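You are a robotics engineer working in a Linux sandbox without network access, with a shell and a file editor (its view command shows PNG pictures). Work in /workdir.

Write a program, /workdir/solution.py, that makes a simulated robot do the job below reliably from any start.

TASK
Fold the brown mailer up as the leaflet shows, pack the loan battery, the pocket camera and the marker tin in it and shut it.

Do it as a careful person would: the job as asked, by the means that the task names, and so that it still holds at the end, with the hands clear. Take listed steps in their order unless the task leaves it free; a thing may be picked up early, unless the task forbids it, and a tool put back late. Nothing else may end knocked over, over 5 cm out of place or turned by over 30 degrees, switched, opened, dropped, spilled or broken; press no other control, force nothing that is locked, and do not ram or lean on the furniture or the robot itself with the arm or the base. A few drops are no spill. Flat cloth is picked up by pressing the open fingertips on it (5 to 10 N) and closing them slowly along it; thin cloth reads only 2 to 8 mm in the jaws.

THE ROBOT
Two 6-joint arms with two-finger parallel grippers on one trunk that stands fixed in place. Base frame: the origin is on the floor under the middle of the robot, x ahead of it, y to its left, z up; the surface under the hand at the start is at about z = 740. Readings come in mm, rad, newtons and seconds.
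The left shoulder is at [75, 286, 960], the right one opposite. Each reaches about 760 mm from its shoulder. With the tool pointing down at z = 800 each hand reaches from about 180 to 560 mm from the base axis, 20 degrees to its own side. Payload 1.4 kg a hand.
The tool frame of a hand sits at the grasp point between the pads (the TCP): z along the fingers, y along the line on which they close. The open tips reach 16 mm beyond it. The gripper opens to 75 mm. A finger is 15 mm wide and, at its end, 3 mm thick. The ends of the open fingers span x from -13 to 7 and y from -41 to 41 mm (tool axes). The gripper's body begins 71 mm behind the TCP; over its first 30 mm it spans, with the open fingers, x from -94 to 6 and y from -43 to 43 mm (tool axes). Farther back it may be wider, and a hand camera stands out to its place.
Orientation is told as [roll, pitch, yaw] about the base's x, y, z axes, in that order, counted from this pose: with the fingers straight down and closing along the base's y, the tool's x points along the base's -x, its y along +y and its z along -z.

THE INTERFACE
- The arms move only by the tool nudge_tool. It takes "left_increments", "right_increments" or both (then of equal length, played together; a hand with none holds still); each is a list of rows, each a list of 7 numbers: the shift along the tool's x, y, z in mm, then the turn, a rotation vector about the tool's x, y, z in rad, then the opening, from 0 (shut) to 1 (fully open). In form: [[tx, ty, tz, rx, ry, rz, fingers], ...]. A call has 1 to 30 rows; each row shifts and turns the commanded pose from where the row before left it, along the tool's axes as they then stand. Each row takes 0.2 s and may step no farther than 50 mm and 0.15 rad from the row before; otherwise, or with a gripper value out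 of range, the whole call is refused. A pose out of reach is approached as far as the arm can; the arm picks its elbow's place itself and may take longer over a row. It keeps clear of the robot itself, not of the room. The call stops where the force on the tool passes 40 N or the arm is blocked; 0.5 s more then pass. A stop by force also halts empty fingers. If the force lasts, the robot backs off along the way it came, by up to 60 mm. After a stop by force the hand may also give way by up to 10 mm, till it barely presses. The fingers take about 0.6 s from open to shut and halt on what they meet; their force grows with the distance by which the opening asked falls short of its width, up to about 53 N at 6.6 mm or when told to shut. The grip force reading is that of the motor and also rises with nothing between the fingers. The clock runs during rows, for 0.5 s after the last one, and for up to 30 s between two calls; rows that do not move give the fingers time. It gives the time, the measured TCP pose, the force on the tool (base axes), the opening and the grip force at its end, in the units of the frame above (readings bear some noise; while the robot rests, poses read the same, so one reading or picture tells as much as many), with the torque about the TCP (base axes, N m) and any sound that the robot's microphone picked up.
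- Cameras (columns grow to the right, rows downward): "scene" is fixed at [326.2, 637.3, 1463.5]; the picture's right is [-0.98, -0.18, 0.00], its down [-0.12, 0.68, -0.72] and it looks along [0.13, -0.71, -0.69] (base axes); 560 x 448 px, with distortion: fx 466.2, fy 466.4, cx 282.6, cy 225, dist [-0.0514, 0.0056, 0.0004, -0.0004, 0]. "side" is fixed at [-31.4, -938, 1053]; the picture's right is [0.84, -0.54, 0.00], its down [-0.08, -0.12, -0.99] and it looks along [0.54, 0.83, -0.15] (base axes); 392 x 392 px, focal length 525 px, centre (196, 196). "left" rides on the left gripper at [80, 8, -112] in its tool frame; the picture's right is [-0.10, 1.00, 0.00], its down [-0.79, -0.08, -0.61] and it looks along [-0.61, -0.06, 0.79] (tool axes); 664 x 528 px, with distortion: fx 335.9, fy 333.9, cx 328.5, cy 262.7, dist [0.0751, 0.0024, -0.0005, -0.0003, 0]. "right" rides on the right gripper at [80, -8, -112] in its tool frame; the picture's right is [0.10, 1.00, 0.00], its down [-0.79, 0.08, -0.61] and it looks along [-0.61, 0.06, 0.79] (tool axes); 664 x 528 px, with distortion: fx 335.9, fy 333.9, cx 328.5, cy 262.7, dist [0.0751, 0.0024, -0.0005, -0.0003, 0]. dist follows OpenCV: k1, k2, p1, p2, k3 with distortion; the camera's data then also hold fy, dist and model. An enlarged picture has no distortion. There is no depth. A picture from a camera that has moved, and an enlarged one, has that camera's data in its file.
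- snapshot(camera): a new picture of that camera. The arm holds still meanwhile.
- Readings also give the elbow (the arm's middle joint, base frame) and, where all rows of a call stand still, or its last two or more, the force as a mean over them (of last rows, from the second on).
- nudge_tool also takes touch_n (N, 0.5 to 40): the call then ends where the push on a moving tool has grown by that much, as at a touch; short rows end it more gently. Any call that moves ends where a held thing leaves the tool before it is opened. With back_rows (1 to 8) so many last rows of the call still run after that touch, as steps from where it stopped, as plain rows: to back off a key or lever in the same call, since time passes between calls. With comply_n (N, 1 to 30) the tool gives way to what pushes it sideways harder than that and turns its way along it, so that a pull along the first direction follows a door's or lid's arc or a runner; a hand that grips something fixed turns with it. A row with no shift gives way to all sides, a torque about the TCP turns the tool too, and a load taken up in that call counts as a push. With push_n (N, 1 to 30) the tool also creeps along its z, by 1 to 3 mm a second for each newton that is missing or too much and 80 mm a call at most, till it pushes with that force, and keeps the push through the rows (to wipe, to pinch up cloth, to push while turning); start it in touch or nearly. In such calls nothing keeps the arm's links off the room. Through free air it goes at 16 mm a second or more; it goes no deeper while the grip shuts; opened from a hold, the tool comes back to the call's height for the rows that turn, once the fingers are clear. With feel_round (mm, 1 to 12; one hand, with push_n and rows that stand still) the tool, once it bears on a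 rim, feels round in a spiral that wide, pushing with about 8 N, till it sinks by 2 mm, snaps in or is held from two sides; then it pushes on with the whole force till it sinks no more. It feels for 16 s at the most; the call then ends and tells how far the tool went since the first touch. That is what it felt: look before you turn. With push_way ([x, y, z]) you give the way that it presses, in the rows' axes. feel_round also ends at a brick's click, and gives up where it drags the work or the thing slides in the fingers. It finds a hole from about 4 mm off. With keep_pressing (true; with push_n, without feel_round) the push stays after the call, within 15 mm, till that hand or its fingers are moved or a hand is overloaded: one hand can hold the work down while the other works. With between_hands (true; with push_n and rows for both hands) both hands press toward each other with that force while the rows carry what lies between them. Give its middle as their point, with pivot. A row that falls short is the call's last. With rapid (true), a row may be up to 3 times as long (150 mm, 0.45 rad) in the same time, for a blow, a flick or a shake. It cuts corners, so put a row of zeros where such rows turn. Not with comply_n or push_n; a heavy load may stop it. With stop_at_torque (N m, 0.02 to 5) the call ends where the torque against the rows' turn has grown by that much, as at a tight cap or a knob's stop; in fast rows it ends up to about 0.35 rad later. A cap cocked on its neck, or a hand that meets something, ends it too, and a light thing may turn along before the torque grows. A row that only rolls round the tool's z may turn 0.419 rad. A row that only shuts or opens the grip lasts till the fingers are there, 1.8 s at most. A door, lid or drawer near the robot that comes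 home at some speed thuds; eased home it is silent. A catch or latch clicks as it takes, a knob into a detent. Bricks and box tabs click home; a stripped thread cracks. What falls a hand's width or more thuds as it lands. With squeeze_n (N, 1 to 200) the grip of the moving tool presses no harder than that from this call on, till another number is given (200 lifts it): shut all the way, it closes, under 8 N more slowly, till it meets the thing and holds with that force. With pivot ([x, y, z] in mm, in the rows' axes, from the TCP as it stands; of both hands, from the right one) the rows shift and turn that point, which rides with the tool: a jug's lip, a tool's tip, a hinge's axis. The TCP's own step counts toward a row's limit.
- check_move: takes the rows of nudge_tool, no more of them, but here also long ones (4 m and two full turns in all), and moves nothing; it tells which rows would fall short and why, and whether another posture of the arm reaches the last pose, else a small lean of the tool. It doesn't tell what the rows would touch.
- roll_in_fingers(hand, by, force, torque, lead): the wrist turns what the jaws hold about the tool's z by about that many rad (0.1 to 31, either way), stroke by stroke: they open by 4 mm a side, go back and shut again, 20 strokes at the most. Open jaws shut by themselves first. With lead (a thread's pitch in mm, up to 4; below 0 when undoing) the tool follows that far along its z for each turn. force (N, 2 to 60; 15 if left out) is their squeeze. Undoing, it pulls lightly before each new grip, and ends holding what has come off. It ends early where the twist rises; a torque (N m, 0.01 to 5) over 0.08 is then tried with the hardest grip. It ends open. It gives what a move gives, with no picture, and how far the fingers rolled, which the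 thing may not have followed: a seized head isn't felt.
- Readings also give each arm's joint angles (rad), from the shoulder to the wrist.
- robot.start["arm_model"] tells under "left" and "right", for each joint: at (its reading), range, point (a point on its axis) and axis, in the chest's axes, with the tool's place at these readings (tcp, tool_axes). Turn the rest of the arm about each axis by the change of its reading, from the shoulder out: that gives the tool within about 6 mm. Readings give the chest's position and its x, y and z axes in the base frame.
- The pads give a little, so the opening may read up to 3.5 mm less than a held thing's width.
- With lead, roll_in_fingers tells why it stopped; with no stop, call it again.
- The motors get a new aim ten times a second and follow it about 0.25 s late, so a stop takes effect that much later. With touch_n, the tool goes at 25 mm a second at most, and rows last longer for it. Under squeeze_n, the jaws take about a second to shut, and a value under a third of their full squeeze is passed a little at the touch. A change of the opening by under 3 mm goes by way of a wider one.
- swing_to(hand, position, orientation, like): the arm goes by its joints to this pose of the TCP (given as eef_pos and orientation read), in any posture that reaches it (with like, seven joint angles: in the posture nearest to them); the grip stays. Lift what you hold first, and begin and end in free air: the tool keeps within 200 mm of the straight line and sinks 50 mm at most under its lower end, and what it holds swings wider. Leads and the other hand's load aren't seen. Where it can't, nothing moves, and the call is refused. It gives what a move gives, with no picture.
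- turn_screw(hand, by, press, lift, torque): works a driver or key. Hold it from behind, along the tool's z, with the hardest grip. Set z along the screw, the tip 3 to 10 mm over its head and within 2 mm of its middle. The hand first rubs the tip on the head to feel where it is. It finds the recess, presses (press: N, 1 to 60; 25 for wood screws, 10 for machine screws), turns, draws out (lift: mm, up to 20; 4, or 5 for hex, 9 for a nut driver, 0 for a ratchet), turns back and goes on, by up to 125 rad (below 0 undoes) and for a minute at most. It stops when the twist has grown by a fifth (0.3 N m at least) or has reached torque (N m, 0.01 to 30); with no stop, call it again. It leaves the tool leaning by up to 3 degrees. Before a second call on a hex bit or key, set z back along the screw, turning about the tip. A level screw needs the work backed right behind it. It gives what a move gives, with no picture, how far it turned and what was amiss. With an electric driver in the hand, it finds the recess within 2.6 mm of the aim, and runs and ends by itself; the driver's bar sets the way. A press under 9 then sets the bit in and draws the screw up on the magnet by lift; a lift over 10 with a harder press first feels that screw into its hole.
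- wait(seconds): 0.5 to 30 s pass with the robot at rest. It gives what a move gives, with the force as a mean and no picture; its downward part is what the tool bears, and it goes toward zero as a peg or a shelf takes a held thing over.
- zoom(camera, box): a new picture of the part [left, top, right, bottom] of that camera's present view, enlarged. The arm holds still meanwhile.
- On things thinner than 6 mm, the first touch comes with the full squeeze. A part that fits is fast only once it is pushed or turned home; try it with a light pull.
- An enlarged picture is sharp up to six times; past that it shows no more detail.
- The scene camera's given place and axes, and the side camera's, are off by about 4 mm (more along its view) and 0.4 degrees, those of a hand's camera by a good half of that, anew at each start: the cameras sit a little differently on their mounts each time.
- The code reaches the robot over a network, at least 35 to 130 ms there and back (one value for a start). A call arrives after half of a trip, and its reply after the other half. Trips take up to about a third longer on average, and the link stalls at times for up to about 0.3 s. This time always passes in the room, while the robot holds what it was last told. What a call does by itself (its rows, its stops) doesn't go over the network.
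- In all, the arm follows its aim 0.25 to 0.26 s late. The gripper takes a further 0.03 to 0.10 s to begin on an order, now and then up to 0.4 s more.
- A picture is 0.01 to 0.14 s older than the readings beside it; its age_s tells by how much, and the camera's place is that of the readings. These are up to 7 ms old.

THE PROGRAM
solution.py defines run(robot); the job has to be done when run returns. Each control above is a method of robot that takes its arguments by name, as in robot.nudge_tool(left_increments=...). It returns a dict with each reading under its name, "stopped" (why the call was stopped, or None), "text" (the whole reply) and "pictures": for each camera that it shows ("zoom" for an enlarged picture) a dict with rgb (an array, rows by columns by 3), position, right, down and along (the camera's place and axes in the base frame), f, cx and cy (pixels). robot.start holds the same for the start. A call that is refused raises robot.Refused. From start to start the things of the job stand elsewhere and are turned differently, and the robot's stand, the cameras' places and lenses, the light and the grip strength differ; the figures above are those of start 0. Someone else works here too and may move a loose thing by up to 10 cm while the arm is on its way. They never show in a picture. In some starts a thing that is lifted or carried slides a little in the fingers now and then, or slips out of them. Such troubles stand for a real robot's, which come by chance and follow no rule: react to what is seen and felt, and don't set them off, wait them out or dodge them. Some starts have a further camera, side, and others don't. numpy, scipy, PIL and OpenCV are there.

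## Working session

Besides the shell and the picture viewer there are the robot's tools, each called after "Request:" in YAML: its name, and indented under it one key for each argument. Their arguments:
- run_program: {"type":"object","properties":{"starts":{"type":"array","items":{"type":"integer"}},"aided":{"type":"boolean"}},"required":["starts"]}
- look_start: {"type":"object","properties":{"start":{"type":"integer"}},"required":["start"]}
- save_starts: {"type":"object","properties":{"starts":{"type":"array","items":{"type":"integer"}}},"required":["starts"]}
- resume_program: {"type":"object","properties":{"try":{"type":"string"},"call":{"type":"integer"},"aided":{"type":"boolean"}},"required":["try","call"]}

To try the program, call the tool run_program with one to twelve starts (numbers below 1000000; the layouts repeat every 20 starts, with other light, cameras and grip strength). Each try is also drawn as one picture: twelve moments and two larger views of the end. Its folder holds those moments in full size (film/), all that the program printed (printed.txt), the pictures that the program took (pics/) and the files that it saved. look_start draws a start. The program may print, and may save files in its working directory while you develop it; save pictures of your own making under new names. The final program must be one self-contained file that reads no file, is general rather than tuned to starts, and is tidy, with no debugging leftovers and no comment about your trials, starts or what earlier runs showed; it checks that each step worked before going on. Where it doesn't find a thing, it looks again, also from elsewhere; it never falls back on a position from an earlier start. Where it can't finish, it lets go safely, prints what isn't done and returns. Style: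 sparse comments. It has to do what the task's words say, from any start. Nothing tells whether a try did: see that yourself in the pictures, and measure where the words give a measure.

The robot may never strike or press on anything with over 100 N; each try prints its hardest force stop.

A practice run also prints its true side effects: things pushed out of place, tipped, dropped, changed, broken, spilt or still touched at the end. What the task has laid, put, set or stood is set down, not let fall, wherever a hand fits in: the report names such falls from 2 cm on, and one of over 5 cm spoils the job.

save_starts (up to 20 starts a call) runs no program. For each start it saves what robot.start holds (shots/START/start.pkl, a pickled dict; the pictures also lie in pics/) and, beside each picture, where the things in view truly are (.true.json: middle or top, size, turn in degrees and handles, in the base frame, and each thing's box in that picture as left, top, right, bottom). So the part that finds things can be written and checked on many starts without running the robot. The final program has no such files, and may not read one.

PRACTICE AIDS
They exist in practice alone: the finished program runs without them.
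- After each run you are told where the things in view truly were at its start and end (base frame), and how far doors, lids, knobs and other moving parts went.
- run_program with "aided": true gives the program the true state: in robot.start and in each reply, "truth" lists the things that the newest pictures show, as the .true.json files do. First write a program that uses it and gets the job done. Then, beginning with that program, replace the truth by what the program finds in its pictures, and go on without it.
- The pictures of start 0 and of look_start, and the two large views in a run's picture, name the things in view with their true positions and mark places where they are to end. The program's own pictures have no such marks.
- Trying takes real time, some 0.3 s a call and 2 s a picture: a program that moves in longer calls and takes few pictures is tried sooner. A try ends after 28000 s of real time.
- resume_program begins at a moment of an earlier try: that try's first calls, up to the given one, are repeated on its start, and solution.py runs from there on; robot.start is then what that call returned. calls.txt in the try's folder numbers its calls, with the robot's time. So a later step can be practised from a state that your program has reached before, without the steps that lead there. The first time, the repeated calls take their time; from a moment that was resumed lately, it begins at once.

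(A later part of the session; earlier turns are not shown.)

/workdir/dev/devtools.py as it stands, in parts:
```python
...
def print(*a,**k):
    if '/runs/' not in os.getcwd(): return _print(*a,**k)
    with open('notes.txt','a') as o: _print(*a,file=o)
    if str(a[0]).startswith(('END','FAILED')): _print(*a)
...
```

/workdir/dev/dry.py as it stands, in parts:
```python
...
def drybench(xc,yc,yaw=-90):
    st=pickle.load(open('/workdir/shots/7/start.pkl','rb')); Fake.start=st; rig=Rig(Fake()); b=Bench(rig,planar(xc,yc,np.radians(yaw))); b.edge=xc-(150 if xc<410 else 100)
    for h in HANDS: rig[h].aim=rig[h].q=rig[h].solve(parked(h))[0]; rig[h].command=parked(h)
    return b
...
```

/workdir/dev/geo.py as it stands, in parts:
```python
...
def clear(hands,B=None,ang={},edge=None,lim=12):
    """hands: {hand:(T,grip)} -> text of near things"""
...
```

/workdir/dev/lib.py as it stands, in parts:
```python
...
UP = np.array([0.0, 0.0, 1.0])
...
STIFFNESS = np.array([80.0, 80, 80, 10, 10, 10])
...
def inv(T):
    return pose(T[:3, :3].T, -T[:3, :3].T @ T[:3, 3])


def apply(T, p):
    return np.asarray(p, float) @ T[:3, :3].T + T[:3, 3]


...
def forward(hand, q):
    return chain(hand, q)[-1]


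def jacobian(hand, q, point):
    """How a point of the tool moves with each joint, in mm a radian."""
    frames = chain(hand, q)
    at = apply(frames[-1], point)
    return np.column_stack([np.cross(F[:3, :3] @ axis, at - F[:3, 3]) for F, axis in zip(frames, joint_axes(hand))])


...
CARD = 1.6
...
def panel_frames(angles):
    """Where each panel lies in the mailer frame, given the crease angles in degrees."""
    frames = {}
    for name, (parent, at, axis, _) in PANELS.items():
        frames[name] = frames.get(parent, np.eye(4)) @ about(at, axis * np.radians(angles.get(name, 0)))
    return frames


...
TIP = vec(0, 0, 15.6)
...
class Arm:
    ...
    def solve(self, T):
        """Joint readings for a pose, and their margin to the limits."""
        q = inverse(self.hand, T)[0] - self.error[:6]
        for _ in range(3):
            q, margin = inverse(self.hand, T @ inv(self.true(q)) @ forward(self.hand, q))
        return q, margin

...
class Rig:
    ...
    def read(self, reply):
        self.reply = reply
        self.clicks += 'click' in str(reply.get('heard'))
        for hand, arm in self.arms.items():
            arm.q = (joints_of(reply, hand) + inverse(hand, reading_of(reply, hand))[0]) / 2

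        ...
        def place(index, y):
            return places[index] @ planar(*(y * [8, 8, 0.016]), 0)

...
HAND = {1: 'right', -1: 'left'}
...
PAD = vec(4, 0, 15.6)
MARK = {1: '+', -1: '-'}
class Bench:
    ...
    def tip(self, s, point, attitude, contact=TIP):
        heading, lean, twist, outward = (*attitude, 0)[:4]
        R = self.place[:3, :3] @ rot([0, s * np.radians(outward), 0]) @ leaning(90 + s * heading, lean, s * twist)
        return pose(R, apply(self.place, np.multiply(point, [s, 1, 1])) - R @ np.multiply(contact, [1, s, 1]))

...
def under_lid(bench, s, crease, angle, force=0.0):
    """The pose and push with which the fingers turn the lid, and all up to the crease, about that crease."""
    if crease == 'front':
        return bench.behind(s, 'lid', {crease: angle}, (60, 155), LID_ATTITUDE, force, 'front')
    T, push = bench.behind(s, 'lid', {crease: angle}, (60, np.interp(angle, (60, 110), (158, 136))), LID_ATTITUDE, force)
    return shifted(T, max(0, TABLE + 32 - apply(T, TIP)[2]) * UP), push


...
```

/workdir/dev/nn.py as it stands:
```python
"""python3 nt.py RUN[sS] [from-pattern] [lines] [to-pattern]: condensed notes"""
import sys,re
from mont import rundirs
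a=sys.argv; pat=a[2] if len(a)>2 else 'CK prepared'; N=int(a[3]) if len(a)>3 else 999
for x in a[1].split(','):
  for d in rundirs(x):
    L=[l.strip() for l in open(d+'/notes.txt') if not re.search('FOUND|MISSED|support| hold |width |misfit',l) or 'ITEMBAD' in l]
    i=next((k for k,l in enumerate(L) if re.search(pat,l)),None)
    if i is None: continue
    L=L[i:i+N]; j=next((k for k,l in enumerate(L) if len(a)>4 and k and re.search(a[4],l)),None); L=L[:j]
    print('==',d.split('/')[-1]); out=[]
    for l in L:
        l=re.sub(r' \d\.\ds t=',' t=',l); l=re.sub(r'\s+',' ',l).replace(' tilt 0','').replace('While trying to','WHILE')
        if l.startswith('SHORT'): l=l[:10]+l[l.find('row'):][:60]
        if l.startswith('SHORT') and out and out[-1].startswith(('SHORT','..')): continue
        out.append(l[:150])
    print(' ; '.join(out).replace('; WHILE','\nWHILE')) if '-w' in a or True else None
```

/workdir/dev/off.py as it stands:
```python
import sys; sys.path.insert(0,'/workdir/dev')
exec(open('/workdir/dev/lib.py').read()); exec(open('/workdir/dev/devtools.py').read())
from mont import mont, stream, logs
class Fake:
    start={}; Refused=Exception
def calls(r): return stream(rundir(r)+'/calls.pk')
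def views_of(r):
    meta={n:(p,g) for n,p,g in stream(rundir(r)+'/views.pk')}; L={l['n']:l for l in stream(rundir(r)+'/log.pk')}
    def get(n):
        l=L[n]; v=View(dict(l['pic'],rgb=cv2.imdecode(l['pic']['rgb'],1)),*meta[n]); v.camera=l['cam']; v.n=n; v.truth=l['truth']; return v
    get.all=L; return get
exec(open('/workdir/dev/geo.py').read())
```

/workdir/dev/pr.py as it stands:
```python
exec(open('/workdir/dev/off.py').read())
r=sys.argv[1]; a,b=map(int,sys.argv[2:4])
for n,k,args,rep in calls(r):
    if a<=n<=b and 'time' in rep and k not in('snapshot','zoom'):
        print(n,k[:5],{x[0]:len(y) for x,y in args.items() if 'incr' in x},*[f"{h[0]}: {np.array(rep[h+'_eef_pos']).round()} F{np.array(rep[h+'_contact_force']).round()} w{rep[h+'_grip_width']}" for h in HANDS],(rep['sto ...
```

```bash
cd /workdir/dev; cat t14.py; echo -------; cat t25.py; echo ------; cat geo.py; echo -----; cat ed1.py
```

```text
exec(open('/workdir/dev/off.py').read())
def worst_of(spot,att,grip,others,lifts,states):
    worst=(99,'')
    for s,xc in ((1,390),(-1,425)):
      b=Bench(None,planar(xc,10,-np.pi/2)); m=MARK[s]
      H=b.tip(s,(*spot,CARD+1),att,PAD)
      for ang in states(m):
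        for z in lifts:
          for k,v in clear({HAND[s]:(shifted(H,z*UP),grip)},b.place,ang,None,25).items():
            if k[2:] not in('outer'+m,'table','base'): worst=min(worst,(v[0]+z/15,k+' '+v[1]+str(z)))
      for f in others:
        c=clear({HAND[s]:(H,grip),HAND[-s]:f(b,-s)},None,{},None,25)
        if 'arms' in c: worst=min(worst,(c['arms'][0]-5,'arms '+c['arms'][1]))
    return round(worst[0]),worst[1]
st=lambda m:[{'front':92,'back':91,'lid':8,'top'+m:28},{'front':90,'back':91,'lid':8,'top'+m:28,'front ear'+m:88,'back ear'+m:88}]
for spot in ((100,5),(100,0),(100,-4)):
    print([(spot,l,worst_of(spot,(0,l,0),.92,[],(0,75),st)) for l in (33,37,41)])
oth=[lambda b,s,k=k,sp=sp:(lambda r:(r[0],r[1]))(rolling(b,s,*k,sp)) for k,sp in(((90,60,10),None),((90,62,10),20),((90,120,11),3.5))]
st=lambda m:[{'front':90,'back':91,'lid':8,'front ear+':88,'back ear+':88,'front ear-':88,'back ear-':88}]
res=[(worst_of(spot,att,0,oth,(0,90),st),spot,att) for spot in ((42,-3),(42,-10),(34,-8)) for att in ((60,35,5),(52,35,5),(45,35,0),(52,35,-15),(45,35,15),(52,40,5),(45,40,5))]
print(res[0]); print(sorted(res)[::-1][:6])
-------
"""least camera x (z<900) for each call of a dry run"""
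import sys; sys.argv=['x']; __name__='x'; exec(open('/workdir/dev/dry.py').read())
LIM=-99
def play(self,paths,**o):
    n=max(map(len,paths.values())); line=sys._getframe(1); names=[]; worst=(999,)
    while line: names.append(line.f_code.co_name); line=line.f_back
    for i in range(n):
        for h,p in paths.items():
            self[h].row(*p[min(i,len(p)-1)]); self[h].q=self[h].aim; c=apply(self[h].command,[80,0,-112])
            if c[2]<915: worst=min(worst,(round(c[0]),h,round(c[1]),round(c[2])))
    if worst[0]<262: print('<'.join(x for x in names[:5] if x not in('move','go','run','<module>','<lambda>','ensure','_inspect')),worst)
    self.rows=0; self.clicks+=1
Rig.play=play
b=drybench(340,3); sd=1; b.inspect(); fold_back(b,sd); b.home=planar(405,3,-np.pi/2); b.place=planar(395,3,-np.pi/2); b.angles['top'+MARK[-sd]]=21; print('second')
fold_front_and_ears(b,sd); b.angles.update(front=88,back=88); fold_sides(b,sd); b.inspect(); fold_wings(b,sd); lid_gap=lambda b:0; shut_lid(b,-sd)
------
from scipy.spatial import ConvexHull, cKDTree
def _hull(P,step):
    P=np.array(P,float); h=ConvexHull(P); out=[P[h.vertices]]
    for s in h.simplices:
        a,b,c=P[s]; n=int(max(np.linalg.norm(a-b),np.linalg.norm(a-c),np.linalg.norm(b-c))/step*1.5)+1
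        out.append([a+(b-a)*i/n+(c-a)*j/n for i in range(n+1) for j in range(n+1-i)])
    S=np.vstack(out); _,i=np.unique(np.round(S/step),axis=0,return_index=True)
    return P,h.simplices,np.vstack([P[h.vertices],S[i]])
def _box(x,y,z): return [(a,b,c) for a in x for b in y for c in z]
def _cyl(a,b,r):
    a,b=np.array(a,float),np.array(b,float); R=tool_axes(b-a,[.3,.5,.8]); t=np.arange(10)*np.pi/5
    ring=np.c_[np.cos(t),np.sin(t),0*t]@R.T*r; return np.vstack([a+ring,b+ring])
_S=[(15.6,-6,2.4),(12,-10,3.8),(-10,-32,7.7),(-40,-62,20),(-58,-90,30),(-68,-90,30)]
FING=[_hull(_box((a[1],6),(0,a[2]),(a[0],))+_box((b[1],6),(0,b[2]),(b[0],)),st) for a,b,st in zip(_S,_S[1:],(2,4,6,8,10))]
TOOLP={'body':_hull(_box((-94,6),(-43,43),(-71,-86)),10),'body2':_hull(_box((-85,-10),(-30,30),(-86,-105)),12),'motor':_hull(_cyl((-44,0,-86),(-44,0,-200),30),12),
 'stick':_hull(_box((-20,80),(-8,8),(-115,-126)),10),'cam':_hull(_box((68,106),(-24,24),(-102,-138)),10)}
LINKS={(3,'j5'):_hull(_cyl((30,0,-74),(92,0,-74),32),14),(3,'j4'):_hull(_cyl((0,-40,0),(0,40,0),34),14),(3,'l4'):_hull(_box((0,50),(-28,28),(-70,10)),14),
 (2,'fore'):_hull(_cyl((0,0,55),(245,0,60),38),18),(1,'upper'):_hull(_cyl((0,0,0),(0,0,280),45),22)}
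def bodies(hand,T,grip):
    q,m=inverse(hand,T); F=chain(hand,q); out=[]
    for s in (1,-1):
        M=T@pose(np.diag([1.,s,1]),[0,s*37.5*grip,0])
        out+=[('finger' if i>1 else 'tip',M,h) for i,h in enumerate(FING)]
    out+=[(k,T,h) for k,h in TOOLP.items()]+[(k,F[i],h) for (i,k),h in LINKS.items()]
    return out,m
def cloud(hand,T,grip):
    b,m=bodies(hand,T,grip)
    return np.vstack([apply(M,h[2]) for _,M,h in b]),np.concatenate([[k]*len(h[2]) for k,_,h in b]),m
def panel_dist(P,outline):
    a=outline; d=np.roll(outline,-1,0)-a
    t=np.clip(((P[:,None,:2]-a)*d).sum(2)/(d*d).sum(1),0,1); e=np.linalg.norm(P[:,None,:2]-a-t[...,None]*d,axis=2).min(1)
    return np.hypot(np.where(inside(outline,P),0,e),P[:,2]-CARD/2)-CARD/2
def clear(hands,B=None,ang={},edge=None,lim=12):
    """hands: {hand:(T,grip)} -> text of near things"""
    C={h:cloud(h,*x) for h,x in hands.items()}; out={}
    for h,(P,k,m) in C.items():
        out[h[0]+':reach']=(m*100,'')
        nt=k!='tip'; i=P[nt,2].argmin(); out[h[0]+':table']=(P[nt,2][i]-TABLE,k[nt][i])
        nu=k!='upper'; d=np.linalg.norm(np.maximum(np.abs(P[nu]-[0,0,830])-[165,430,30],0),axis=1); out[h[0]+':shelf']=(d.min(),k[nu][d.argmin()])
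        if edge is not None:
            d=((edge+440+(P[:,2]-TABLE)*.45)-P[:,0])*.9; out[h[0]+':leaflet']=(d.min(),k[d.argmin()])
        if B is not None:
            near=P[:,2]<TABLE+260; Q=apply(inv(B),P[near])
            for n,F in panel_frames(ang).items():
                L=apply(inv(F),Q); ok=abs(L[:,2])<lim+2
                if ok.any(): d=panel_dist(L[ok],PANELS[n][3]); out[h[0]+':'+n]=(d.min(),k[near][ok][d.argmin()])
    if len(C)==2:
        (P,k,_),(Q,l,_)=C.values(); d,j=cKDTree(P).query(Q,distance_upper_bound=60); i=d.argmin()
        if d[i]<60: out['arms']=(d[i]-3,k[j[i]]+'/'+l[i])
    return {n:x for n,x in out.items() if x[0]<lim}
def ctext(c): return ' '.join(f'{n}={d:.0f}({k})' for n,(d,k) in c.items())
def draw(hands,B=None,ang={},eye=(-1,.6,.9),at=None,size=420,span=520,label=''):
    R=tool_axes(-np.array(eye,float),np.cross(-np.array(eye,float),UP)); at=B[:3,3]+[0,0,70] if at is None else at; faces=[]
    def add(P,col):
        n=np.cross(P[1]-P[0],P[2]-P[0]); n/=np.linalg.norm(n)+1e-9; Q=(P-at)@R
        faces.append((Q,np.array(col)*(.55+.45*abs(n@unit([.3,.5,.8])))))
    for h,(T,g) in hands.items():
        for k,M,(P,S,_) in bodies(h,T,g)[0]:
            P=apply(M,P)
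            for s in S: add(P[s],(120,120,200) if h=='left' else (200,110,110))
    polys=[]
    if B is not None:
        for n,F in panel_frames(ang).items():
            o=PANELS[n][3]; P=apply(B@F,np.c_[o,0*o[:,0]+.8]); add(P[[0,len(P)//3,2*len(P)//3]+[]],(215,175,120)); faces[-1]=((P-at)@R,faces[-1][1]); polys.append(len(faces)-1)
    im=np.full((size,size,3),(90,140,135),'u1'); zb=np.full((size,size),1e9); yy,xx=np.mgrid[:size,:size]
    for i,(Q,col) in enumerate(faces):
        uv=Q[:,:2]*size/span+size/2; lo=np.clip(uv.min(0).astype(int),0,size); hi=np.clip(uv.max(0).astype(int)+2,0,size)
        if (hi<=lo).any(): continue
        m=np.zeros((hi[1]-lo[1],hi[0]-lo[0]),'u1'); pts=np.int32(uv-lo); cv2.fillPoly(m,[pts],1)
        if i in polys: cv2.polylines(m,[pts],True,2)
        c=np.linalg.lstsq(np.c_[uv,np.ones(len(uv))],Q[:,2],rcond=None)[0]; sl=np.s_[lo[1]:hi[1],lo[0]:hi[0]]
        z=np.clip(c[0]*xx[sl]+c[1]*yy[sl]+c[2],Q[:,2].min(),Q[:,2].max())-(m==2); ok=(m>0)&(z<zb[sl]); zb[sl][ok]=z[ok]; im[sl][ok]=col; im[sl][ok&(m==2)]=(60,40,20)
    cv2.putText(im,label,(4,14),0,.45,(255,255,0),1); return im
def sheet(ims,cols,path='/workdir/pics/m.png'):
    ims=list(ims)
    while len(ims)%cols: ims.append(np.zeros_like(ims[0]))
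    cv2.imwrite(path,np.vstack([np.hstack(ims[i:i+cols]) for i in range(0,len(ims),cols)])[:,:,::-1])
-----
import re
def sub(f,a,b,count=1):
    s=open(f).read()
    assert a in s,(f,a)
    open(f,'w').write(s.replace(a,b,count))
def between(f,a,b,new):
    s=open(f).read(); i=s.index(a); j=s.index(b,i) if b else len(s)
    open(f,'w').write(s[:i]+new+s[j:])
```

```bash
cd /workdir/dev; sed -n 1,40p dry.py | cut -c1-200; cat > t26.py <<'E'
import sys; sys.argv=['x']; __name__='x'; exec(open('/workdir/dev/dry.py').read())
def camx(b,s,T,force):
    arm=b.rig[HAND[s]]; q=arm.solve(T)[0]
    give=(-force*UP)@jacobian(HAND[s],q,TIP)/1000/STIFFNESS
    C=forward(HAND[s],q+give); return apply(C,[80,0,-112])
def worst_of(spot,att,others,states,xs):
    worst=(99,''); cx=999
    for s,xc in xs:
      b=BS[xc]; m=MARK[s]
      H=b.tip(s,(*spot,CARD+1),att,PAD)
      cx=min(cx,camx(b,s,H,15)[0])
      for ang in states(m):
          for k,v in clear({HAND[s]:(H,0)},b.place,ang,None,25).items():
            if k[2:] not in('outer'+m,'base'): worst=min(worst,(v[0]+8*(k[2:]=='table'),k+' '+v[1]))
      for f in others:
        c=clear({HAND[s]:(H,0),HAND[-s]:(f(b,-s),0)},None,{},None,25)
        if 'arms' in c: worst=min(worst,(c['arms'][0]-5,'arms '+c['arms'][1]))
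    return round(worst[0]),round(cx),worst[1]
BS={x:drybench(x,3) for x in (345,405)}
st=lambda m:[{'front':30,'back':a,'top'+m:25} for a in (60,95,125,145,160)]
oth=[lambda b,s,a=a:under_lid(b,s,'back',a)[0] for a in (110,160)]
print(worst_of((135,0),(55,42,-45),oth,st,((1,345),(-1,405))))
res=[]
for spot in ((135,0),(135,20)):
  for h in (55,70,85):
    for l in (42,52):
      for t in (-20,-45,-70,-90):
        res.append((worst_of(spot,(h,l,t),oth,st,((1,345),(-1,405))),spot,(h,l,t)))
for r in sorted(res,key=lambda r:-min(r[0][0],12)*3-r[0][1])[:16]: print(r)
E
time python3 t26.py
```

```text
"""python3 dry.py xc yc yaw lim [draw calls]: runs the folding without the robot and lists tight clearances"""
import sys; exec(open("/workdir/dev/off.py").read())
DRY=True; LOG=[]; LIM=6; LOW=np.full((200,260),999.); QUIET=False; SKIP=('table',)
def play(self,paths,**o):
    n=max(map(len,paths.values())); b=BENCH[0]; worst={}; line=sys._getframe(1); names=[]
    while line: names.append(line.f_code.co_name); line=line.f_back
    for i in range(n):
        for h,p in paths.items(): self[h].row(*p[min(i,len(p)-1)]); self[h].q=self[h].aim
        if i%2==0 or i==n-1:
            hands={h:(self[h].target,self[h].grip) for h in HANDS}
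            for h in paths:
                Q=apply(inv(b.place),cloud(h,*hands[h])[0]); Q=Q[(Q[:,2]<90)&(abs(Q[:,0])<640)&(abs(Q[:,1])<490)]
                np.minimum.at(LOW,(np.int32(Q[:,1]/5+100),np.int32(Q[:,0]/5+130)),Q[:,2])
            for k,(d,w) in clear(hands,b.place,b.angles,getattr(b,'edge',None),LIM).items():
                if w=='tip' or (k[0] not in [h[0] for h in paths] and k!='arms'): continue
                if QUIET and not any(x in k for x in QUIET): continue
                if d<worst.get(k,(99,))[0]: worst[k]=(d,f'{w}@{i}')
    if BEHIND and len(paths)==1:
        ang,fixed=BEHIND[-1]; h=[x for x in HANDS if x not in paths][0]
        for k,(d,w) in clear({h:hands[h]},b.place@inv(panel_frames(ang)[fixed]),{**b.angles,**ang},None,LIM+4).items():
            if w!='tip' and k[2:] not in('table','reach','shelf') and not QUIET: worst['HELD '+k]=(d,w)
    BEHIND.clear()
    LOG.append((hands,b.place,dict(b.angles)))
    if worst: print(len(LOG)-1,'<'.join(x for x in names[:5] if x not in('move','go','run','<module>','<lambda>','ensure','_inspect')),n,ctext(worst))
    self.rows=getattr(self,'rows',0)+n+3; self.clicks+=1
BEHIND=[]; _behind=Bench.behind
def behind(self,s,panel,angles,spot,att,force=0.,fixed='base',face=-1):
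    BEHIND.append((angles,fixed)); return _behind(self,s,panel,angles,spot,att,force,fixed,face)
Bench.behind=behind
def wait(self,s): self.rows+=s*5
Rig.settle=lambda s,h:None; Rig.play=play; Rig.wait=wait; Rig.width=lambda s,h:max(1.5,75*s[h].grip)
def drybench(xc,yc,yaw=-90):
    st=pickle.load(open('/workdir/shots/7/start.pkl','rb')); Fake.start=st; rig=Rig(Fake()); b=Bench(rig,planar(xc,yc,np.radians(yaw))); b.edge=xc-(150 if xc<410 else 100)
    for h in HANDS: rig[h].aim=rig[h].q=rig[h].solve(parked(h))[0]; rig[h].command=parked(h)
    return b
if __name__=='__main__':
    b=drybench(*map(float,sys.argv[1:4])); LIM=float(sys.argv[4])
    if LIM<0: LIM=-LIM; QUIET=('reach','shelf','leaflet','arms')
    sd=int(os.environ.get('S',1)); b.inspect(); fold_back(b,sd); b.home=planar(max(405,min(b.place[0,3],417)),b.place[1,3],-np.pi/2); b.edge=b.place[0,3]-(150 if b.place[0,3]<410 else 100); b.angles['
    fold_front_and_ears(b,sd); b.angles.update(front=88,back=88); fold_sides(b,sd); np.save('low.npy',LOW); b.inspect(); fold_wings(b,sd); lid_gap=lambda b:0; shut_lid(b,-sd)
(4, 187, 'r:back ear+ tip')
((-1, 297, 'l:back ear- tip'), (135, 20), (85, 42, -20))
((-1, 295, 'l:back ear- tip'), (135, 20), (85, 52, -20))
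((1, 276, 'l:table cam'), (135, 0), (85, 52, -20))
((0, 278, 'l:wing- finger'), (135, 0), (85, 42, -20))
((-1, 279, 'r:back ear+ tip'), (135, 20), (85, 42, -45))
((-1, 278, 'l:back ear- tip'), (135, 20), (85, 52, -45))
((-1, 268, 'l:back ear- tip'), (135, 20), (85, 42, -70))
((-1, 268, 'l:back ear- tip'), (135, 20), (85, 52, -70))
((-1, 267, 'l:back ear- tip'), (135, 20), (85, 42, -90))
((-1, 266, 'l:inner- finger'), (135, 20), (85, 52, -90))
((1, 259, 'l:back ear- tip'), (135, 0), (85, 52, -45))
((-1, 259, 'l:wing- finger'), (135, 0), (85, 42, -45))
((0, 249, 'l:inner- finger'), (135, 0), (85, 52, -70))
((0, 248, 'l:back ear- tip'), (135, 0), (85, 42, -90))
((-1, 251, 'l:wing- finger'), (135, 20), (70, 42, -20))
((-1, 249, 'l:back ear- tip'), (135, 0), (85, 42, -70))
real	0m4.547s
user	0m4.669s
sys	0m0.056s
```

```bash
cd /workdir/dev; python3 - <<'E'
src=open('t26.py').read()
exec(src[:src.index('res=[]')])
res=[]
for spot in ((135,-8),(139,-5),(135,-15)):
  for h in (62,70,78,85):
    for l in (42,50):
      for t in (-20,-45,-70):
        res.append((worst_of(spot,(h,l,t),oth,st,((1,345),(-1,405))),spot,(h,l,t)))
for r in sorted(res,key=lambda r:-min(r[0][0],12)*6-min(r[0][1],235))[:10]: print(r)
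print('front hold')
st=lambda m:[{'front':0,'top'+m:25}]
def fr(b,s,a): return under_lid(b,s,'front',a)[0]
import itertools
def w2(spot,att):
    worst=(99,''); cx=999
    for s,xc in ((1,345),(-1,345),(1,405)):
        b=BS[xc]; H=b.tip(s,(*spot,CARD+1),att,PAD); cx=min(cx,camx(b,s,H,15)[0])
        for a in (18,40,60,80):
            P=b.place@inv(panel_frames({'front':a})['front'])
            for k,v in clear({HAND[s]:(H,0)},P,{'front':a,'top'+MARK[s]:25},None,25).items():
                if k[2:] not in('front',): worst=min(worst,(v[0]+8*(k[2:]=='table'),k+' '+v[1]+str(a)))
            c=clear({HAND[s]:(H,0),HAND[-s]:(fr(b,-s,a),0)},None,{},None,25)
            if 'arms' in c: worst=min(worst,(c['arms'][0]-5,'arms '+c['arms'][1]))
    return round(worst[0]),round(cx),worst[1]
print(w2((-10,-71),(55,34,30)))
res=[(w2(sp,(h,l,t)),sp,(h,l,t)) for sp in ((-10,-71),(10,-71),(-10,-75)) for h in (55,62,70) for l in (30,34,42) for t in (15,30,45,60)]
for r in sorted(res,key=lambda r:-min(r[0][0],12)*6-min(r[0][1],235))[:8]: print(r)
E
```

```text
(4, 187, 'r:back ear+ tip')
((6, 234, 'l:top- tip'), (135, -15), (85, 42, -70))
((5, 241, 'r:back ear+ tip'), (135, -8), (85, 42, -70))
((6, 225, 'l:top- tip'), (135, -8), (78, 42, -70))
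((6, 225, 'r:top+ tip'), (135, -15), (78, 42, -45))
((4, 251, 'l:inner- finger'), (135, -8), (85, 50, -45))
((4, 244, 'l:inner- finger'), (135, -15), (85, 50, -45))
((6, 218, 'l:top- tip'), (135, -15), (78, 42, -70))
((3, 244, 'l:wing- finger'), (135, -8), (78, 50, -20))
((4, 229, 'l:inner- finger'), (135, -8), (78, 50, -45))
((3, 247, 'l:top- tip'), (139, -5), (78, 50, -20))
front hold
(17, 202, 'l:base tip18')
((17, 227, 'l:base tip18'), (-10, -71), (55, 30, 45))
((17, 226, 'l:base tip18'), (10, -71), (55, 30, 45))
((14, 224, 'r:shelf body18'), (-10, -75), (55, 30, 45))
((10, 235, 'l:outer- cam80'), (-10, -75), (70, 30, 30))
((13, 222, 'l:shelf body18'), (-10, -71), (55, 34, 45))
((13, 222, 'l:base body80'), (-10, -71), (62, 30, 30))
((13, 221, 'l:shelf body18'), (10, -71), (55, 34, 45))
((13, 221, 'l:base body80'), (10, -71), (62, 30, 30))
```

```bash
cd /workdir; for r in runs/061_* runs/060_* runs/059_* runs/058_*; do [ -f $r/notes.txt ] && echo "$r $(grep -c -i 'body' $r/notes.txt)"; done | awk '$2>0' | tr '\n' ';'; echo; grep -h -i -B0 'body' runs/061_start35/notes.txt runs/061_start23/notes.txt runs/061_start33/notes.txt runs/061_start29/notes.txt| cut -c1-170 | head -30; sed -n 1,135p dev/devtools.py
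```

```text
runs/061_start23 1;runs/061_start35 2;runs/060_start15 2;runs/060_start3 2;runs/060_start9 1;runs/059_start13 1;runs/059_start3 1;runs/059_start8 2;runs/058_start0 11;runs/058_start3 4;runs/058_start7 4;runs/058_start8 12;
   SHORT 166 right hand out of reach, approached as far as the arm can: row 11 (row 11: the arm would meet the robot's body; short by 6.0 mm and 0.035 rad)
--
   SHORT 197 right hand out of reach, approached as far as the arm can: row 2 (row 2: the arm would meet the robot's body; short by 16.0 mm and 0.052 rad)
--
   SHORT 182 left hand out of reach, approached as far as the arm can: row 3 (row 3: the arm would meet the robot's body; short by 13.0 mm and 0.052 rad)
import pickle, time, os, copy, glob
np.set_printoptions(precision=1,suppress=True,linewidth=200)
DRY=False; SHOW=True; HELP=False
_print=print
def print(*a,**k):
    if '/runs/' not in os.getcwd(): return _print(*a,**k)
    with open('notes.txt','a') as o: _print(*a,file=o)
    if str(a[0]).startswith(('END','FAILED')): _print(*a)
class Spy:
    """dev wrapper: counts calls, logs pictures and replies"""
    def __init__(s,robot,n=0):
        s.r=robot; s.start=robot.start; s.Refused=robot.Refused; s.n=n; s.tag=''; s.truth={}; s.note(robot.start); s.k=0; s.t=0
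    def note(s,r):
        for t in r.get('truth') or []: s.truth[t['name']]=dict(t,n=s.n)
    def __getattr__(s,k):
        def f(**a):
            r=getattr(s.r,k)(**a); s.n+=1; s.note(r); s.t=r.get('time',s.t)
            with open('calls.pk','ab') as o: pickle.dump((s.n,k,a,{x:y for x,y in r.items() if x not in('pictures','truth')}),o)
            for c,p in r.get('pictures',{}).items():
                p=dict(p,rgb=cv2.imencode('.jpg',p['rgb'],[cv2.IMWRITE_JPEG_QUALITY,97,cv2.IMWRITE_JPEG_SAMPLING_FACTOR,cv2.IMWRITE_JPEG_SAMPLING_FACTOR_444])[1])
                with open('log.pk','ab') as o: pickle.dump(dict(cam=a.get('camera',c),pic=p,tag=f'{s.n} {s.tag}',truth=r.get('truth'),n=s.n),o)
                s.k+=1
            if r.get('heard'): print('   HEARD',s.n,r['heard'])
            for l in r.get('text','').split('\n'):
                if 'out of reach' in l: print('   SHORT',s.n,l[:200])
            return r
        return f
SPY=[None]
def note(*a):
    if not DRY: print('  ',SPY[0].n if SPY[0] else '',*a)
_look=Rig.look
def look(self,*a):
    v=_look(self,*a); v.n=self.robot.n; v.camera=a[0]
    with open('views.pk','ab') as o: pickle.dump((v.n,v.place,self.gains[a[0]]),o)
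    return v
Rig.look=look
def freeze(o):
    if type(o).__name__ in ('Arm','Table'): return ('@',type(o).__name__,freeze(o.__dict__))
    if type(o).__name__ in ('Rig','Spy'): return ('@@',)
    if isinstance(o,dict): return {k:freeze(v) for k,v in o.items() if k!='pictures'}
    if isinstance(o,(list,tuple)): return type(o)(freeze(v) for v in o)
    return o
def thaw(o,rig):
    if isinstance(o,tuple) and len(o) and isinstance(o[0],str) and o[0]=='@':
        c=globals()[o[1]]; x=c.__new__(c); x.__dict__.update(thaw(o[2],rig)); return x
    if isinstance(o,tuple) and len(o) and isinstance(o[0],str) and o[0]=='@@': return rig
    if isinstance(o,dict): return {k:thaw(v,rig) for k,v in o.items()}
    if isinstance(o,(list,tuple)): return type(o)(thaw(v,rig) for v in o)
    return o
def rundir(r):
    r=str(r).split('s'); return sorted(glob.glob(f'/workdir/runs/{int(r[0]):03d}_start'+(r[1] if r[1:] else '*')))[0]
def save(b,name=''):
    if DRY: return
    rig=b.rig; pickle.dump((rig.robot.n,freeze(rig.__dict__),freeze({k:v for k,v in b.__dict__.items() if k!='rig'}),rig.robot.truth),open(f'ck_{rig.robot.n}.pkl','wb'))
    if name: print('CK',name,rig.robot.n,'t',rig.reply['time'])
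def resume(robot,run,call):
    n,d,more,*truth=pickle.load(open(f'{rundir(run)}/ck_{call}.pkl','rb')); rig=Rig.__new__(Rig); rig.__dict__.update(thaw(d,rig)); rig.robot=SPY[0]=Spy(robot,n)
    if truth: rig.robot.truth=truth[0]
    rig.robot.start=dict(robot.start,pictures=rig.robot.snapshot(camera='scene')['pictures'])
    b=Bench(rig,None); b.__dict__.update(thaw(more,rig)); return b
TN={'base':'','front':'front wall','back':'back wall','lid':'lid','tuck':'tuck flap'}
for _m,_s in(('+','right'),('-','left')):
    for _a,_b in (('front ear','front ear'),('back ear','back ear'),('outer','outer wall'),('top','wall top'),('inner','inner wall'),('wing','lid wing')): TN[_a+_m]=_s+' '+_b
TITEM={'battery':'loan battery','camera':'pocket camera','tin':'marker tin'}
def tangles(spy,age=10**6):
    return {k:spy.truth['brown mailer '+n]['now'] for k,n in TN.items() if n and 'brown mailer '+n in spy.truth and spy.truth['brown mailer '+n]['n']>=spy.n-age}
def tplace(spy,name='brown mailer'):
    t=spy.truth[name]; return planar(*t['centre'][:2],np.radians(t['yaw']))
def short(k): return k.replace('front ear','fe').replace('back ear','be').replace('outer','o').replace('inner','i').replace('top','t').replace('wing','w').replace('front','F').replace('back','B')
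LAST={}
def changed(a):
    s=' '.join(f'{short(k)}={v:.0f}' for k,v in a.items() if abs(v-LAST.get(k,0))>1.5)
    LAST.update({k:v for k,v in a.items() if abs(v-LAST.get(k,0))>1.5}); return s
def show(b,tag,cam='scene'):
    if DRY or not SHOW: return
    rig=b.rig; spy=rig.robot; spy.tag=str(tag)
    if cam=='scene': rig.look('scene',apply(b.place,[0,30,40]),230)
    else: rig.look(cam)
    spy.tag=''; t=spy.truth.get('brown mailer'); pos=''
    if t and t['n']==spy.n and hasattr(b,'off'):
        d=difference(inv(b.place)@b.off@tplace(spy)); pos=f"| {d[0]:.0f},{d[1]:.0f},{np.degrees(d[5]):.0f} tilt {t['tilt']}"
    print(f"   {spy.n} {tag}: ",changed(tangles(spy,0)),pos)
_track=track
def track(views,place,angles,ranges,locked):
    spy=SPY[0]; t0=time.process_time(); p,a,e=_track(views,place,angles,ranges,locked); b=BENCH[0]
    with open('tracks.pk','ab') as o: pickle.dump(dict(ns=[v.n for v in views],place=place,angles=angles,ranges=ranges,locked=list(locked),off=getattr(b,'off',None),truth=dict(spy.truth)),o)
    if 'brown mailer' not in spy.truth or not hasattr(b,'off'):
        print(f'  {spy.n} SEE',changed(a),np.r_[p[:2,3],np.degrees(yaw_of(p))]); return p,a,e
    T=b.off@tplace(spy); d=difference(inv(T)@p); ta=tangles(spy,len(views)); m=difference(inv(place)@T)
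    def merged(x): return {k:(v+x.get('inner'+k[3:],0) if k[:3]=='top' else v) for k,v in x.items() if k[:5]!='inner' and k not in locked}
    err={k:merged(a)[k]-v for k,v in merged({k:v for k,v in tangles(spy).items()}).items() if k in ta}
    bad=np.hypot(*d[:2])>4 or abs(d[5])>.035 or any(abs(x)>7 for x in err.values())
    print(f'  {spy.n} SEE',changed(ta),f'| moved {m[0]:.0f},{m[1]:.0f},{np.degrees(m[5]):.0f} | err {d[0]:.1f},{d[1]:.1f},{np.degrees(d[5]):.1f}',' '.join(f'{short(k)}:{x:+.0f}' for k,x in err.items() if abs(x)>2.5),f'{time.process_time()-t0:.1f}s t={spy.t:.0f}','TRACKBAD' if bad else '')
    if bad and HELP: return T,{**a,**{k:v for k,v in ta.items() if k not in locked}},e
    return p,a,e
BENCH=[None]
_init=Bench.__init__
def init(self,*a): _init(self,*a); BENCH[0]=self
Bench.__init__=init
_inspect=Bench.inspect
def inspect(self,*a,**k):
    if DRY:
        for s in HAND:
            if s not in self.holds: self.watch(s)
        return
    _inspect(self,*a,**k); save(self)
Bench.inspect=inspect
def anchor(b):
    if 'brown mailer' in SPY[0].truth: b.off=b.place@inv(tplace(SPY[0])); note('off',difference(b.off)*[1,1,1,57,57,57])
def fresh(robot):
    SPY[0]=Spy(robot); return SPY[0]

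def tthing(name):
    spy=SPY[0]; b=BENCH[0]
    if TITEM[name] not in spy.truth: return None
    T=tplace(spy,TITEM[name])@(planar(0,0,-np.pi/2,0)@pose(p=[-9,0,0]) if name=='camera' else np.eye(4))
    return getattr(b,'off',np.eye(4))@T
_find=find_thing
def find_thing(b,view,name,*a):
    f=_find(b,view,name,*a); T=tthing(name); spy=SPY[0]
    if T is None:
        if f is not None: print('  ',view.n,'FOUND',name,f[0][:2,3],round(f[1],2))
        return f
    uv=view.project(T[:3,3]); inview=(uv>25).all() and (uv<np.array(view.rgb.shape[1::-1])-25).all()
    if f is None:
        if inview: print('  ',view.n,'MISSED',name,view.camera,uv)
    else:
        d=difference(inv(T)@f[0]); a=np.degrees(d[5]); a={'tin':0,'battery':(a+90)%180-90,'camera':a}[name]
        print('  ',view.n,'FOUND',name,view.camera,d[:2],round(a),round(f[1],2),f[2] if f[2]!=THINGS[name][0] else '','ITEMBAD' if np.hypot(*d[:2])>6 or abs(a)>8 else '')
    return f
def guarded(f):
    import traceback
    try: f()
    except (Unfinished,Mishap) as e: print('FAILED',str(e)[:80],'<'.join(x.name for x in traceback.extract_tb(e.__traceback__)[::-1][:5]))
    print('END t',SPY[0].t,'calls',SPY[0].n,'cpu',round(time.process_time()))
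```

```bash
cd /workdir; for r in runs/061_*; do echo "$r: $(grep -h FAILED $r/notes.txt | cut -c1-110) | $(grep -h '^END' $r/notes.txt)"; done; cd dev; python3 nn.py 61s33 "packed tin" 60 | cut -c1-190
```

```text
runs/061_start20: FAILED could not lower the lid ensure<shut<fold_and_pack<job<guarded | END t 1056.2 calls 543 cpu 24
runs/061_start21: FAILED could not lower the lid ensure<shut<fold_and_pack<job<guarded | END t 1010.3 calls 508 cpu 18
runs/061_start23: FAILED could not shut the lid ensure<shut<fold_and_pack<job<guarded | END t 1363.6 calls 604 cpu 22
runs/061_start24: FAILED could not shut the lid ensure<shut<fold_and_pack<job<guarded | END t 1461.9 calls 668 cpu 33
runs/061_start25: FAILED could not lower the lid ensure<shut<fold_and_pack<job<guarded | END t 1157.7 calls 567 cpu 25
runs/061_start27: FAILED could not lower the lid ensure<shut<fold_and_pack<job<guarded | END t 990.6 calls 506 cpu 19
runs/061_start29: FAILED could not lower the lid ensure<shut<fold_and_pack<job<guarded | END t 1038.5 calls 536 cpu 24
runs/061_start31: FAILED could not make room for folding clear_zones<slide_to<prepare<job<guarded | END t 155.3 calls 93 cpu 9
runs/061_start33: FAILED could not lower the lid ensure<shut<fold_and_pack<job<guarded | END t 1137.7 calls 598 cpu 26
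runs/061_start34: FAILED could not lower the lid ensure<shut<fold_and_pack<job<guarded | END t 1005.0 calls 495 cpu 26
runs/061_start35: FAILED could not raise the back wall ensure<fold_back<fold_and_pack<job<guarded | END t 489.0 calls 228 cpu 24
runs/061_start39: FAILED could not start the front and back creases ensure<fold_back<fold_and_pack<job<guarded | END t 344.7 calls 203 cpu 10
== 061_start33
460 packed tin: lid=2 | 0,2,1 ; 464 SEE | moved 0,2,1 | err 0.0,-2.5,-0.6 w+:-21 w-:-3 t=876 TRACKBAD ; 464 STEP fold the right wing ; 468 STEP start a wing ; 469 settle right False 111.6 ; 
WHILE start a wing: the arm does not get there ; 484 SEE | moved -0,2,1 | err 0.2,-2.1,-0.2 w-:-3 t=911 ; 484 STEP start a wing ; 489 pinched 1.5: B=84 lid=6 w+=-5 | 1,1,0 ; 495 SEE w+=32 | 
```

```bash
cd /workdir; for r in runs/061_*; do echo "$r: $(sed -n '/packed tin/,$p' $r/notes.txt | grep -E 'STEP (start a wing|fold the .* wing)|wing shut|pinched|SHORT|missed' | sed -E 's/^ +[0-9]+ //; s/STEP //; s/ \|.*//; s/fold the //' | cut -c1-40 | tr '\n' ';' | cut -c1-420)"; done
```

```text
runs/061_start20: left wing;start a wing;pinched 1.2:  F=88 w-=-0;wing shut 4.8:  w-=172;right wing;start a wing;pinched 1.1:  w+=0;wing shut 4.7:  w+=172;pinched 1.1:  ;
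runs/061_start21: left wing;start a wing;pinched 1.0:  ;wing shut 4.7:  w-=172;right wing;start a wing;pinched 1.1:  w+=1;wing shut 4.5:  lid=3 w+=172;pinched 1.1:  ;
runs/061_start23: right wing;start a wing;pinched 1.4:  w+=-0 i-=89;wing shut 5.0:  w+=172;left wing;start a wing;pinched 1.2:  ;wing shut 4.6:  w-=172;pinched 1.0:  ;
runs/061_start24: left wing;start a wing;pinched 1.3:  w-=1;wing shut 4.7:  w-=172;right wing;start a wing;pinched 1.1:  ;wing shut 4.9:  w+=172;pinched 1.1:  ;
runs/061_start25: left wing;start a wing;pinched 1.1:  ;wing shut 4.9:  w-=172;right wing;start a wing;pinched 1.2:  w+=0;wing shut 5.0:  w+=172;pinched 1.3:  ;
runs/061_start27: left wing;start a wing;pinched 0.9:  F=88;wing shut 4.6:  w-=172;right wing;start a wing;pinched 1.4:  w+=1;wing shut 4.9:  w+=172;pinched 1.5:  ;
runs/061_start29: left wing;start a wing;pinched 1.0:  ;wing shut 5.1:  w-=172;right wing;start a wing;pinched 1.1:  ;wing shut 4.5:  w+=172;pinched 1.4:  lid=5;
runs/061_start31: 
runs/061_start33: right wing;start a wing;start a wing;pinched 1.5:  B=84 lid=6 w+=-5;wing shut 0.0:  lid=3;left wing;start a wing;pinched 1.3:  w-=0;wing shut 4.3:  lid=5 w-=172;pinched 1.1:  ;
runs/061_start34: left wing;start a wing;pinched 1.5:  F=89;wing shut 5.0:  w-=172;right wing;start a wing;pinched 1.1:  ;wing shut 5.0:  w+=172;pinched 1.3:  ;
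runs/061_start35: 
runs/061_start39: 
```

```bash
cd /workdir/dev; python3 nn.py 61s39 "table" 70 | cut -c1-2600
```

```text
== 061_start39
48 table 345.5 -397.5 225.0 1 [445.5 -15. ] ; 53 hover battery 0.98 [-2.5 0.1 -0. ] ; 58 put battery [-0.6 1. -3.1] ; 62 FOUND battery left [-6.2 2.7] 0 0.91 ITEMBAD ; 67 drag (array([-178. , 0. , 1.6]), array([178. , 0. , 1.6])) 1.0 1.0 [[-3. 8.5 -1. ] ; [10.3 9.9 0.2]] ; 74 SEE | moved -3,8,0 | err -0.3,-0.0,-0.5 t=110 ; 79 hover camera 0.69 [ 1.5 2.7 -0.4] ; 84 put camera [ 1.2 -0.6 1.9] ; 104 scene [-0. 0. -0.3 0.3 0. -0. ] ; 104 off [ 5.4 -0.2 0. 0. 0. 0.1] ; 109 SEE | moved 0,0,0 | err 0.1,-0.2,-0.1 t=169 ; CK prepared 109 t 169.1 ; 110 prepared: | -0,0,0 ; 110 STEP start the front and back creases ; 110 STEP lift a side flap ; 121 SEE | moved -0,0,0 | err 0.6,0.4,-0.1 t=192 ; 126 pinched 1.2: o-=3 t-=32 i-=9 | -2,-0,0 ; 130 lifted: t-=30 i-=7 | -1,-20,2 tilt 28 ; 134 propped: B=2 w+=2 fe-=3 o-=1 t-=22 i-=3 | 2,-5,-2 tilt 14 ; 140 front over: F=76 B=3 w+=-0 | -13,-38,14 tilt 84 ; 147 back over: F=34 B=0 | -26,-0,16 ; 153 SEE | moved -26,-0,16 | err 0.5,0.5,-0.2 t=258 ; 153 STEP start the front and back creases ; 153 realign -28 8 16 ; 159 drag (array([-178. , 0. , 1.6]), array([178. , 0. , 1.6])) 1.0 1.0 [[ 19.8 -10.8 -0.6] ; [ -8.4 -3. 1.3]] ; 166 SEE t-=13 i-=0 | moved 6,8,-3 | err 1.4,0.2,-0.2 t=284 ; 171 pinched 0.0: t-=18 i-=2 | 25,4,2 
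WHILE start the front and back creases: the fingers missed the card ; 178 SEE | moved 25,4,2 | err 0.8,0.6,0.0 t=302 ; 178 STEP start the front and back creases ; 178 realign 33 11 -1 ; 184 drag (array([-178. , 0. , 1.6]), array([178. , 0. , 1.6])) 1.0 1.0 [[-7.1 9.4 -0.1] ; [-1.5 9.9 0.5]] ; 191 SEE t-=12 i-=0 | moved -8,-6,1 | err 1.1,0.6,0.1 t=326 ; 196 pinched 0.0: t-=17 i-=3 | 25,3,2 
WHILE start the front and back creases: the fingers missed the card ; 203 SEE | moved 25,3,2 | err 1.1,0.0,0.4 t=345 ; FAILED could not start the front and back creases ensure<fold_back<fold_and_pack<job<guarded ; END t 344.7 calls 203 cpu 10
```

```bash
cd /workdir/dev; python3 mont.py 61s39:130 61s39:134 61s39:140 61s39:147 4 1500; python3 pr.py 61s39 127 141 | cut -c1-200; cat t19.py | cut -c1-220
```

```text
4
127 nudge {'r': 12} l: [447. 172. 778.] F[-1.  1.  1.] w1.2 r: [ 603. -181.  795.] F[-4.  1.  1.] w0.0 
128 nudge {'r': 3} l: [447. 172. 778.] F[-0.  0.  0.] w1.2 r: [ 609. -183.  783.] F[ 1. -1.  0.] w0.0 
129 nudge {'l': 11} l: [405. 171. 832.] F[ 2. -0. -1.] w1.2 r: [ 606. -183.  780.] F[ 2.  0. -1.] w0.0 
131 nudge {'r': 9} l: [405. 171. 832.] F[0. 0. 0.] w1.2 r: [630. -89. 778.] F[-2.  0.  1.] w0.0 
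132 nudge {'l': 11} l: [443. 171. 791.] F[-1. -1. -0.] w1.2 r: [630. -89. 780.] F[-1.  0.  0.] w0.0 
133 nudge {'l': 8} l: [437. 213. 832.] F[-2. -1.  0.] w51.9 r: [630. -89. 780.] F[-2. -0.  1.] w0.0 
135 nudge {'l': 20} l: [374. -26. 776.] F[-2.  2.  1.] w0.1 r: [630. -89. 780.] F[-1.  0.  0.] w0.0 
136 nudge {'l': 2} l: [375. -26. 767.] F[-1.  1.  3.] w0.1 r: [630. -89. 780.] F[-1.  0.  0.] w0.0 
137 nudge {'l': 4} l: [370. -24. 758.] F[ 1. -1. 15.] w0.1 r: [630. -89. 780.] F[-0. -1.  1.] w0.0 
138 nudge {'r': 30} l: [378. -17. 761.] F[ 0.  2. 18.] w0.1 r: [480. -90. 897.] F[ 1. -1. -8.] w0.0 
139 nudge {'r': 3} l: [378. -17. 763.] F[-1.  3. 19.] w0.1 r: [460. -92. 904.] F[ 1. -2. -7.] w0.0 
141 wait {} l: [378. -17. 763.] F[-0.  2. 17.] w0.1 r: [460. -92. 904.] F[ 1. -1. -6.] w0.0 
exec(open('/workdir/dev/off.py').read()); DRY=True
r=sys.argv[1]; b=resume(Fake(),r,int(sys.argv[2])); s=b.lead; arm=b.rig[HAND[s]]; print(b.place[:3,3],np.degrees(yaw_of(b.place)),np.round(np.degrees(arm.error[:6]),1))
np.set_printoptions(precision=2)
C={c[0]:c for c in calls(r)}
for a in (18,30,45,60,78):
    T=under_lid(b,s,'front',a)[0]; q,m=arm.solve(T); print(a,q,round(m,2),apply(inv(b.place)@T,TIP))
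for n in map(int,sys.argv[3:]):
    q=joints_of(C[n][3],HAND[s]); print(n,q,apply(inv(b.place)@arm.true(q),TIP),C[n][3][HAND[s]+'_contact_force'])
```

View /workdir/pics/m.png

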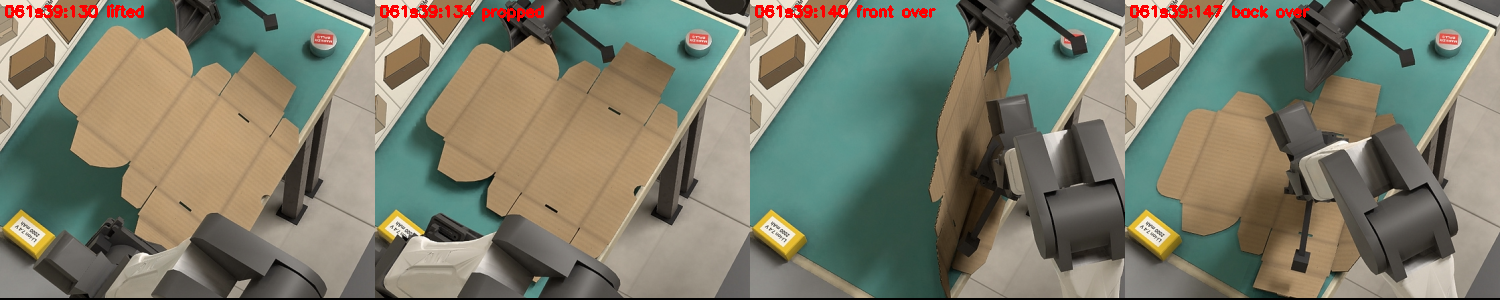

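```bash
cd /workdir/dev; python3 t19.py 61s39 121 131 137 138 139; python3 t19.py 61s34 $(ls ../runs/061_start34 | grep ck_ | sed 's/ck_//;s/.pkl//' | sort -n | sed -n 3p) | head -7; grep -n "JOINT_LOW\|JOINT_HIGH\|STIFFNESS" a_kin.py | head; sed -n '/^def inverse/,/^def /p' a_kin.py
```

```text
16:STIFFNESS = np.array([80.0, 80, 80, 10, 10, 10])
17:JOINT_LOW = np.array([-2.583, -1.535, 0.035, -1.535, 0.035, -2.059])
18:JOINT_HIGH = np.array([3.019, 2.059, 3.054, 1.535, 3.106, 2.059])
145:    return q, min((q - JOINT_LOW).min(), (JOINT_HIGH - q).min(), (a + b - 4 - d) / 100)
def inverse(hand, T):
    """Joint angles for a tool pose, and their least distance from a limit (below 0: out of reach)."""
    s = SIDE[hand]
    w = apply(T, [-44, 0, -166.3]) - [60, 300 * s, 960]
    heading = np.arctan2(w[1], w[0])
    R = rot([0, 0, -heading]) @ T[:3, :3] @ DOWN_AXES
    side = -np.arcsin(np.clip(R[1, 2], -1, 1))
    pitch = np.arctan2(R[0, 2], R[2, 2])
    roll = np.arctan2(R[1, 0], R[1, 1])
    r, h = np.hypot(w[0], w[1]) - 20 + 74 * np.sin(pitch), w[2] + 74 * np.cos(pitch)
    a, b, d = 264.0, np.hypot(245, 60), np.hypot(r, h)
    bend = np.arccos(np.clip((d * d - a * a - b * b) / (2 * a * b), -1, 1))
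    q1 = np.arctan2(r, h) - np.arctan2(b * np.sin(bend), a + b * np.cos(bend))
    q2 = bend + np.arctan2(60, 245)
    q = vec(-s * heading, q1, q2, wrap(pitch - q1 - q2 + np.pi), np.pi / 2 + s * side, s * roll)
    return q, min((q - JOINT_LOW).min(), (JOINT_HIGH - q).min(), (a + b - 4 - d) / 100)


def joints_of(reply, hand):Traceback (most recent call last):
  File "/workdir/dev/t19.py", line 2, in <module>
    r=sys.argv[1]; b=resume(Fake(),r,int(sys.argv[2])); s=b.lead; arm=b.rig[HAND[s]]; print(b.place[:3,3],np.degrees(yaw_of(b.place)),np.round(np.degrees(arm.error[:6]),1))
                     ~~~~~~^^^^^^^^^^^^^^^^^^^^^^^^^^^
  File "<string>", line 59, in resume
  File "<string>", line 17, in f
AttributeError: 'Fake' object has no attribute 'snapshot'
Traceback (most recent call last):
  File "/workdir/dev/t19.py", line 2, in <module>
    r=sys.argv[1]; b=resume(Fake(),r,int(sys.argv[2])); s=b.lead; arm=b.rig[HAND[s]]; print(b.place[:3,3],np.degrees(yaw_of(b.place)),np.round(np.degrees(arm.error[:6]),1))
                     ~~~~~~^^^^^^^^^^^^^^^^^^^^^^^^^^^
  File "<string>", line 59, in resume
  File "<string>", line 17, in f
AttributeError: 'Fake' object has no attribute 'snapshot'
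```

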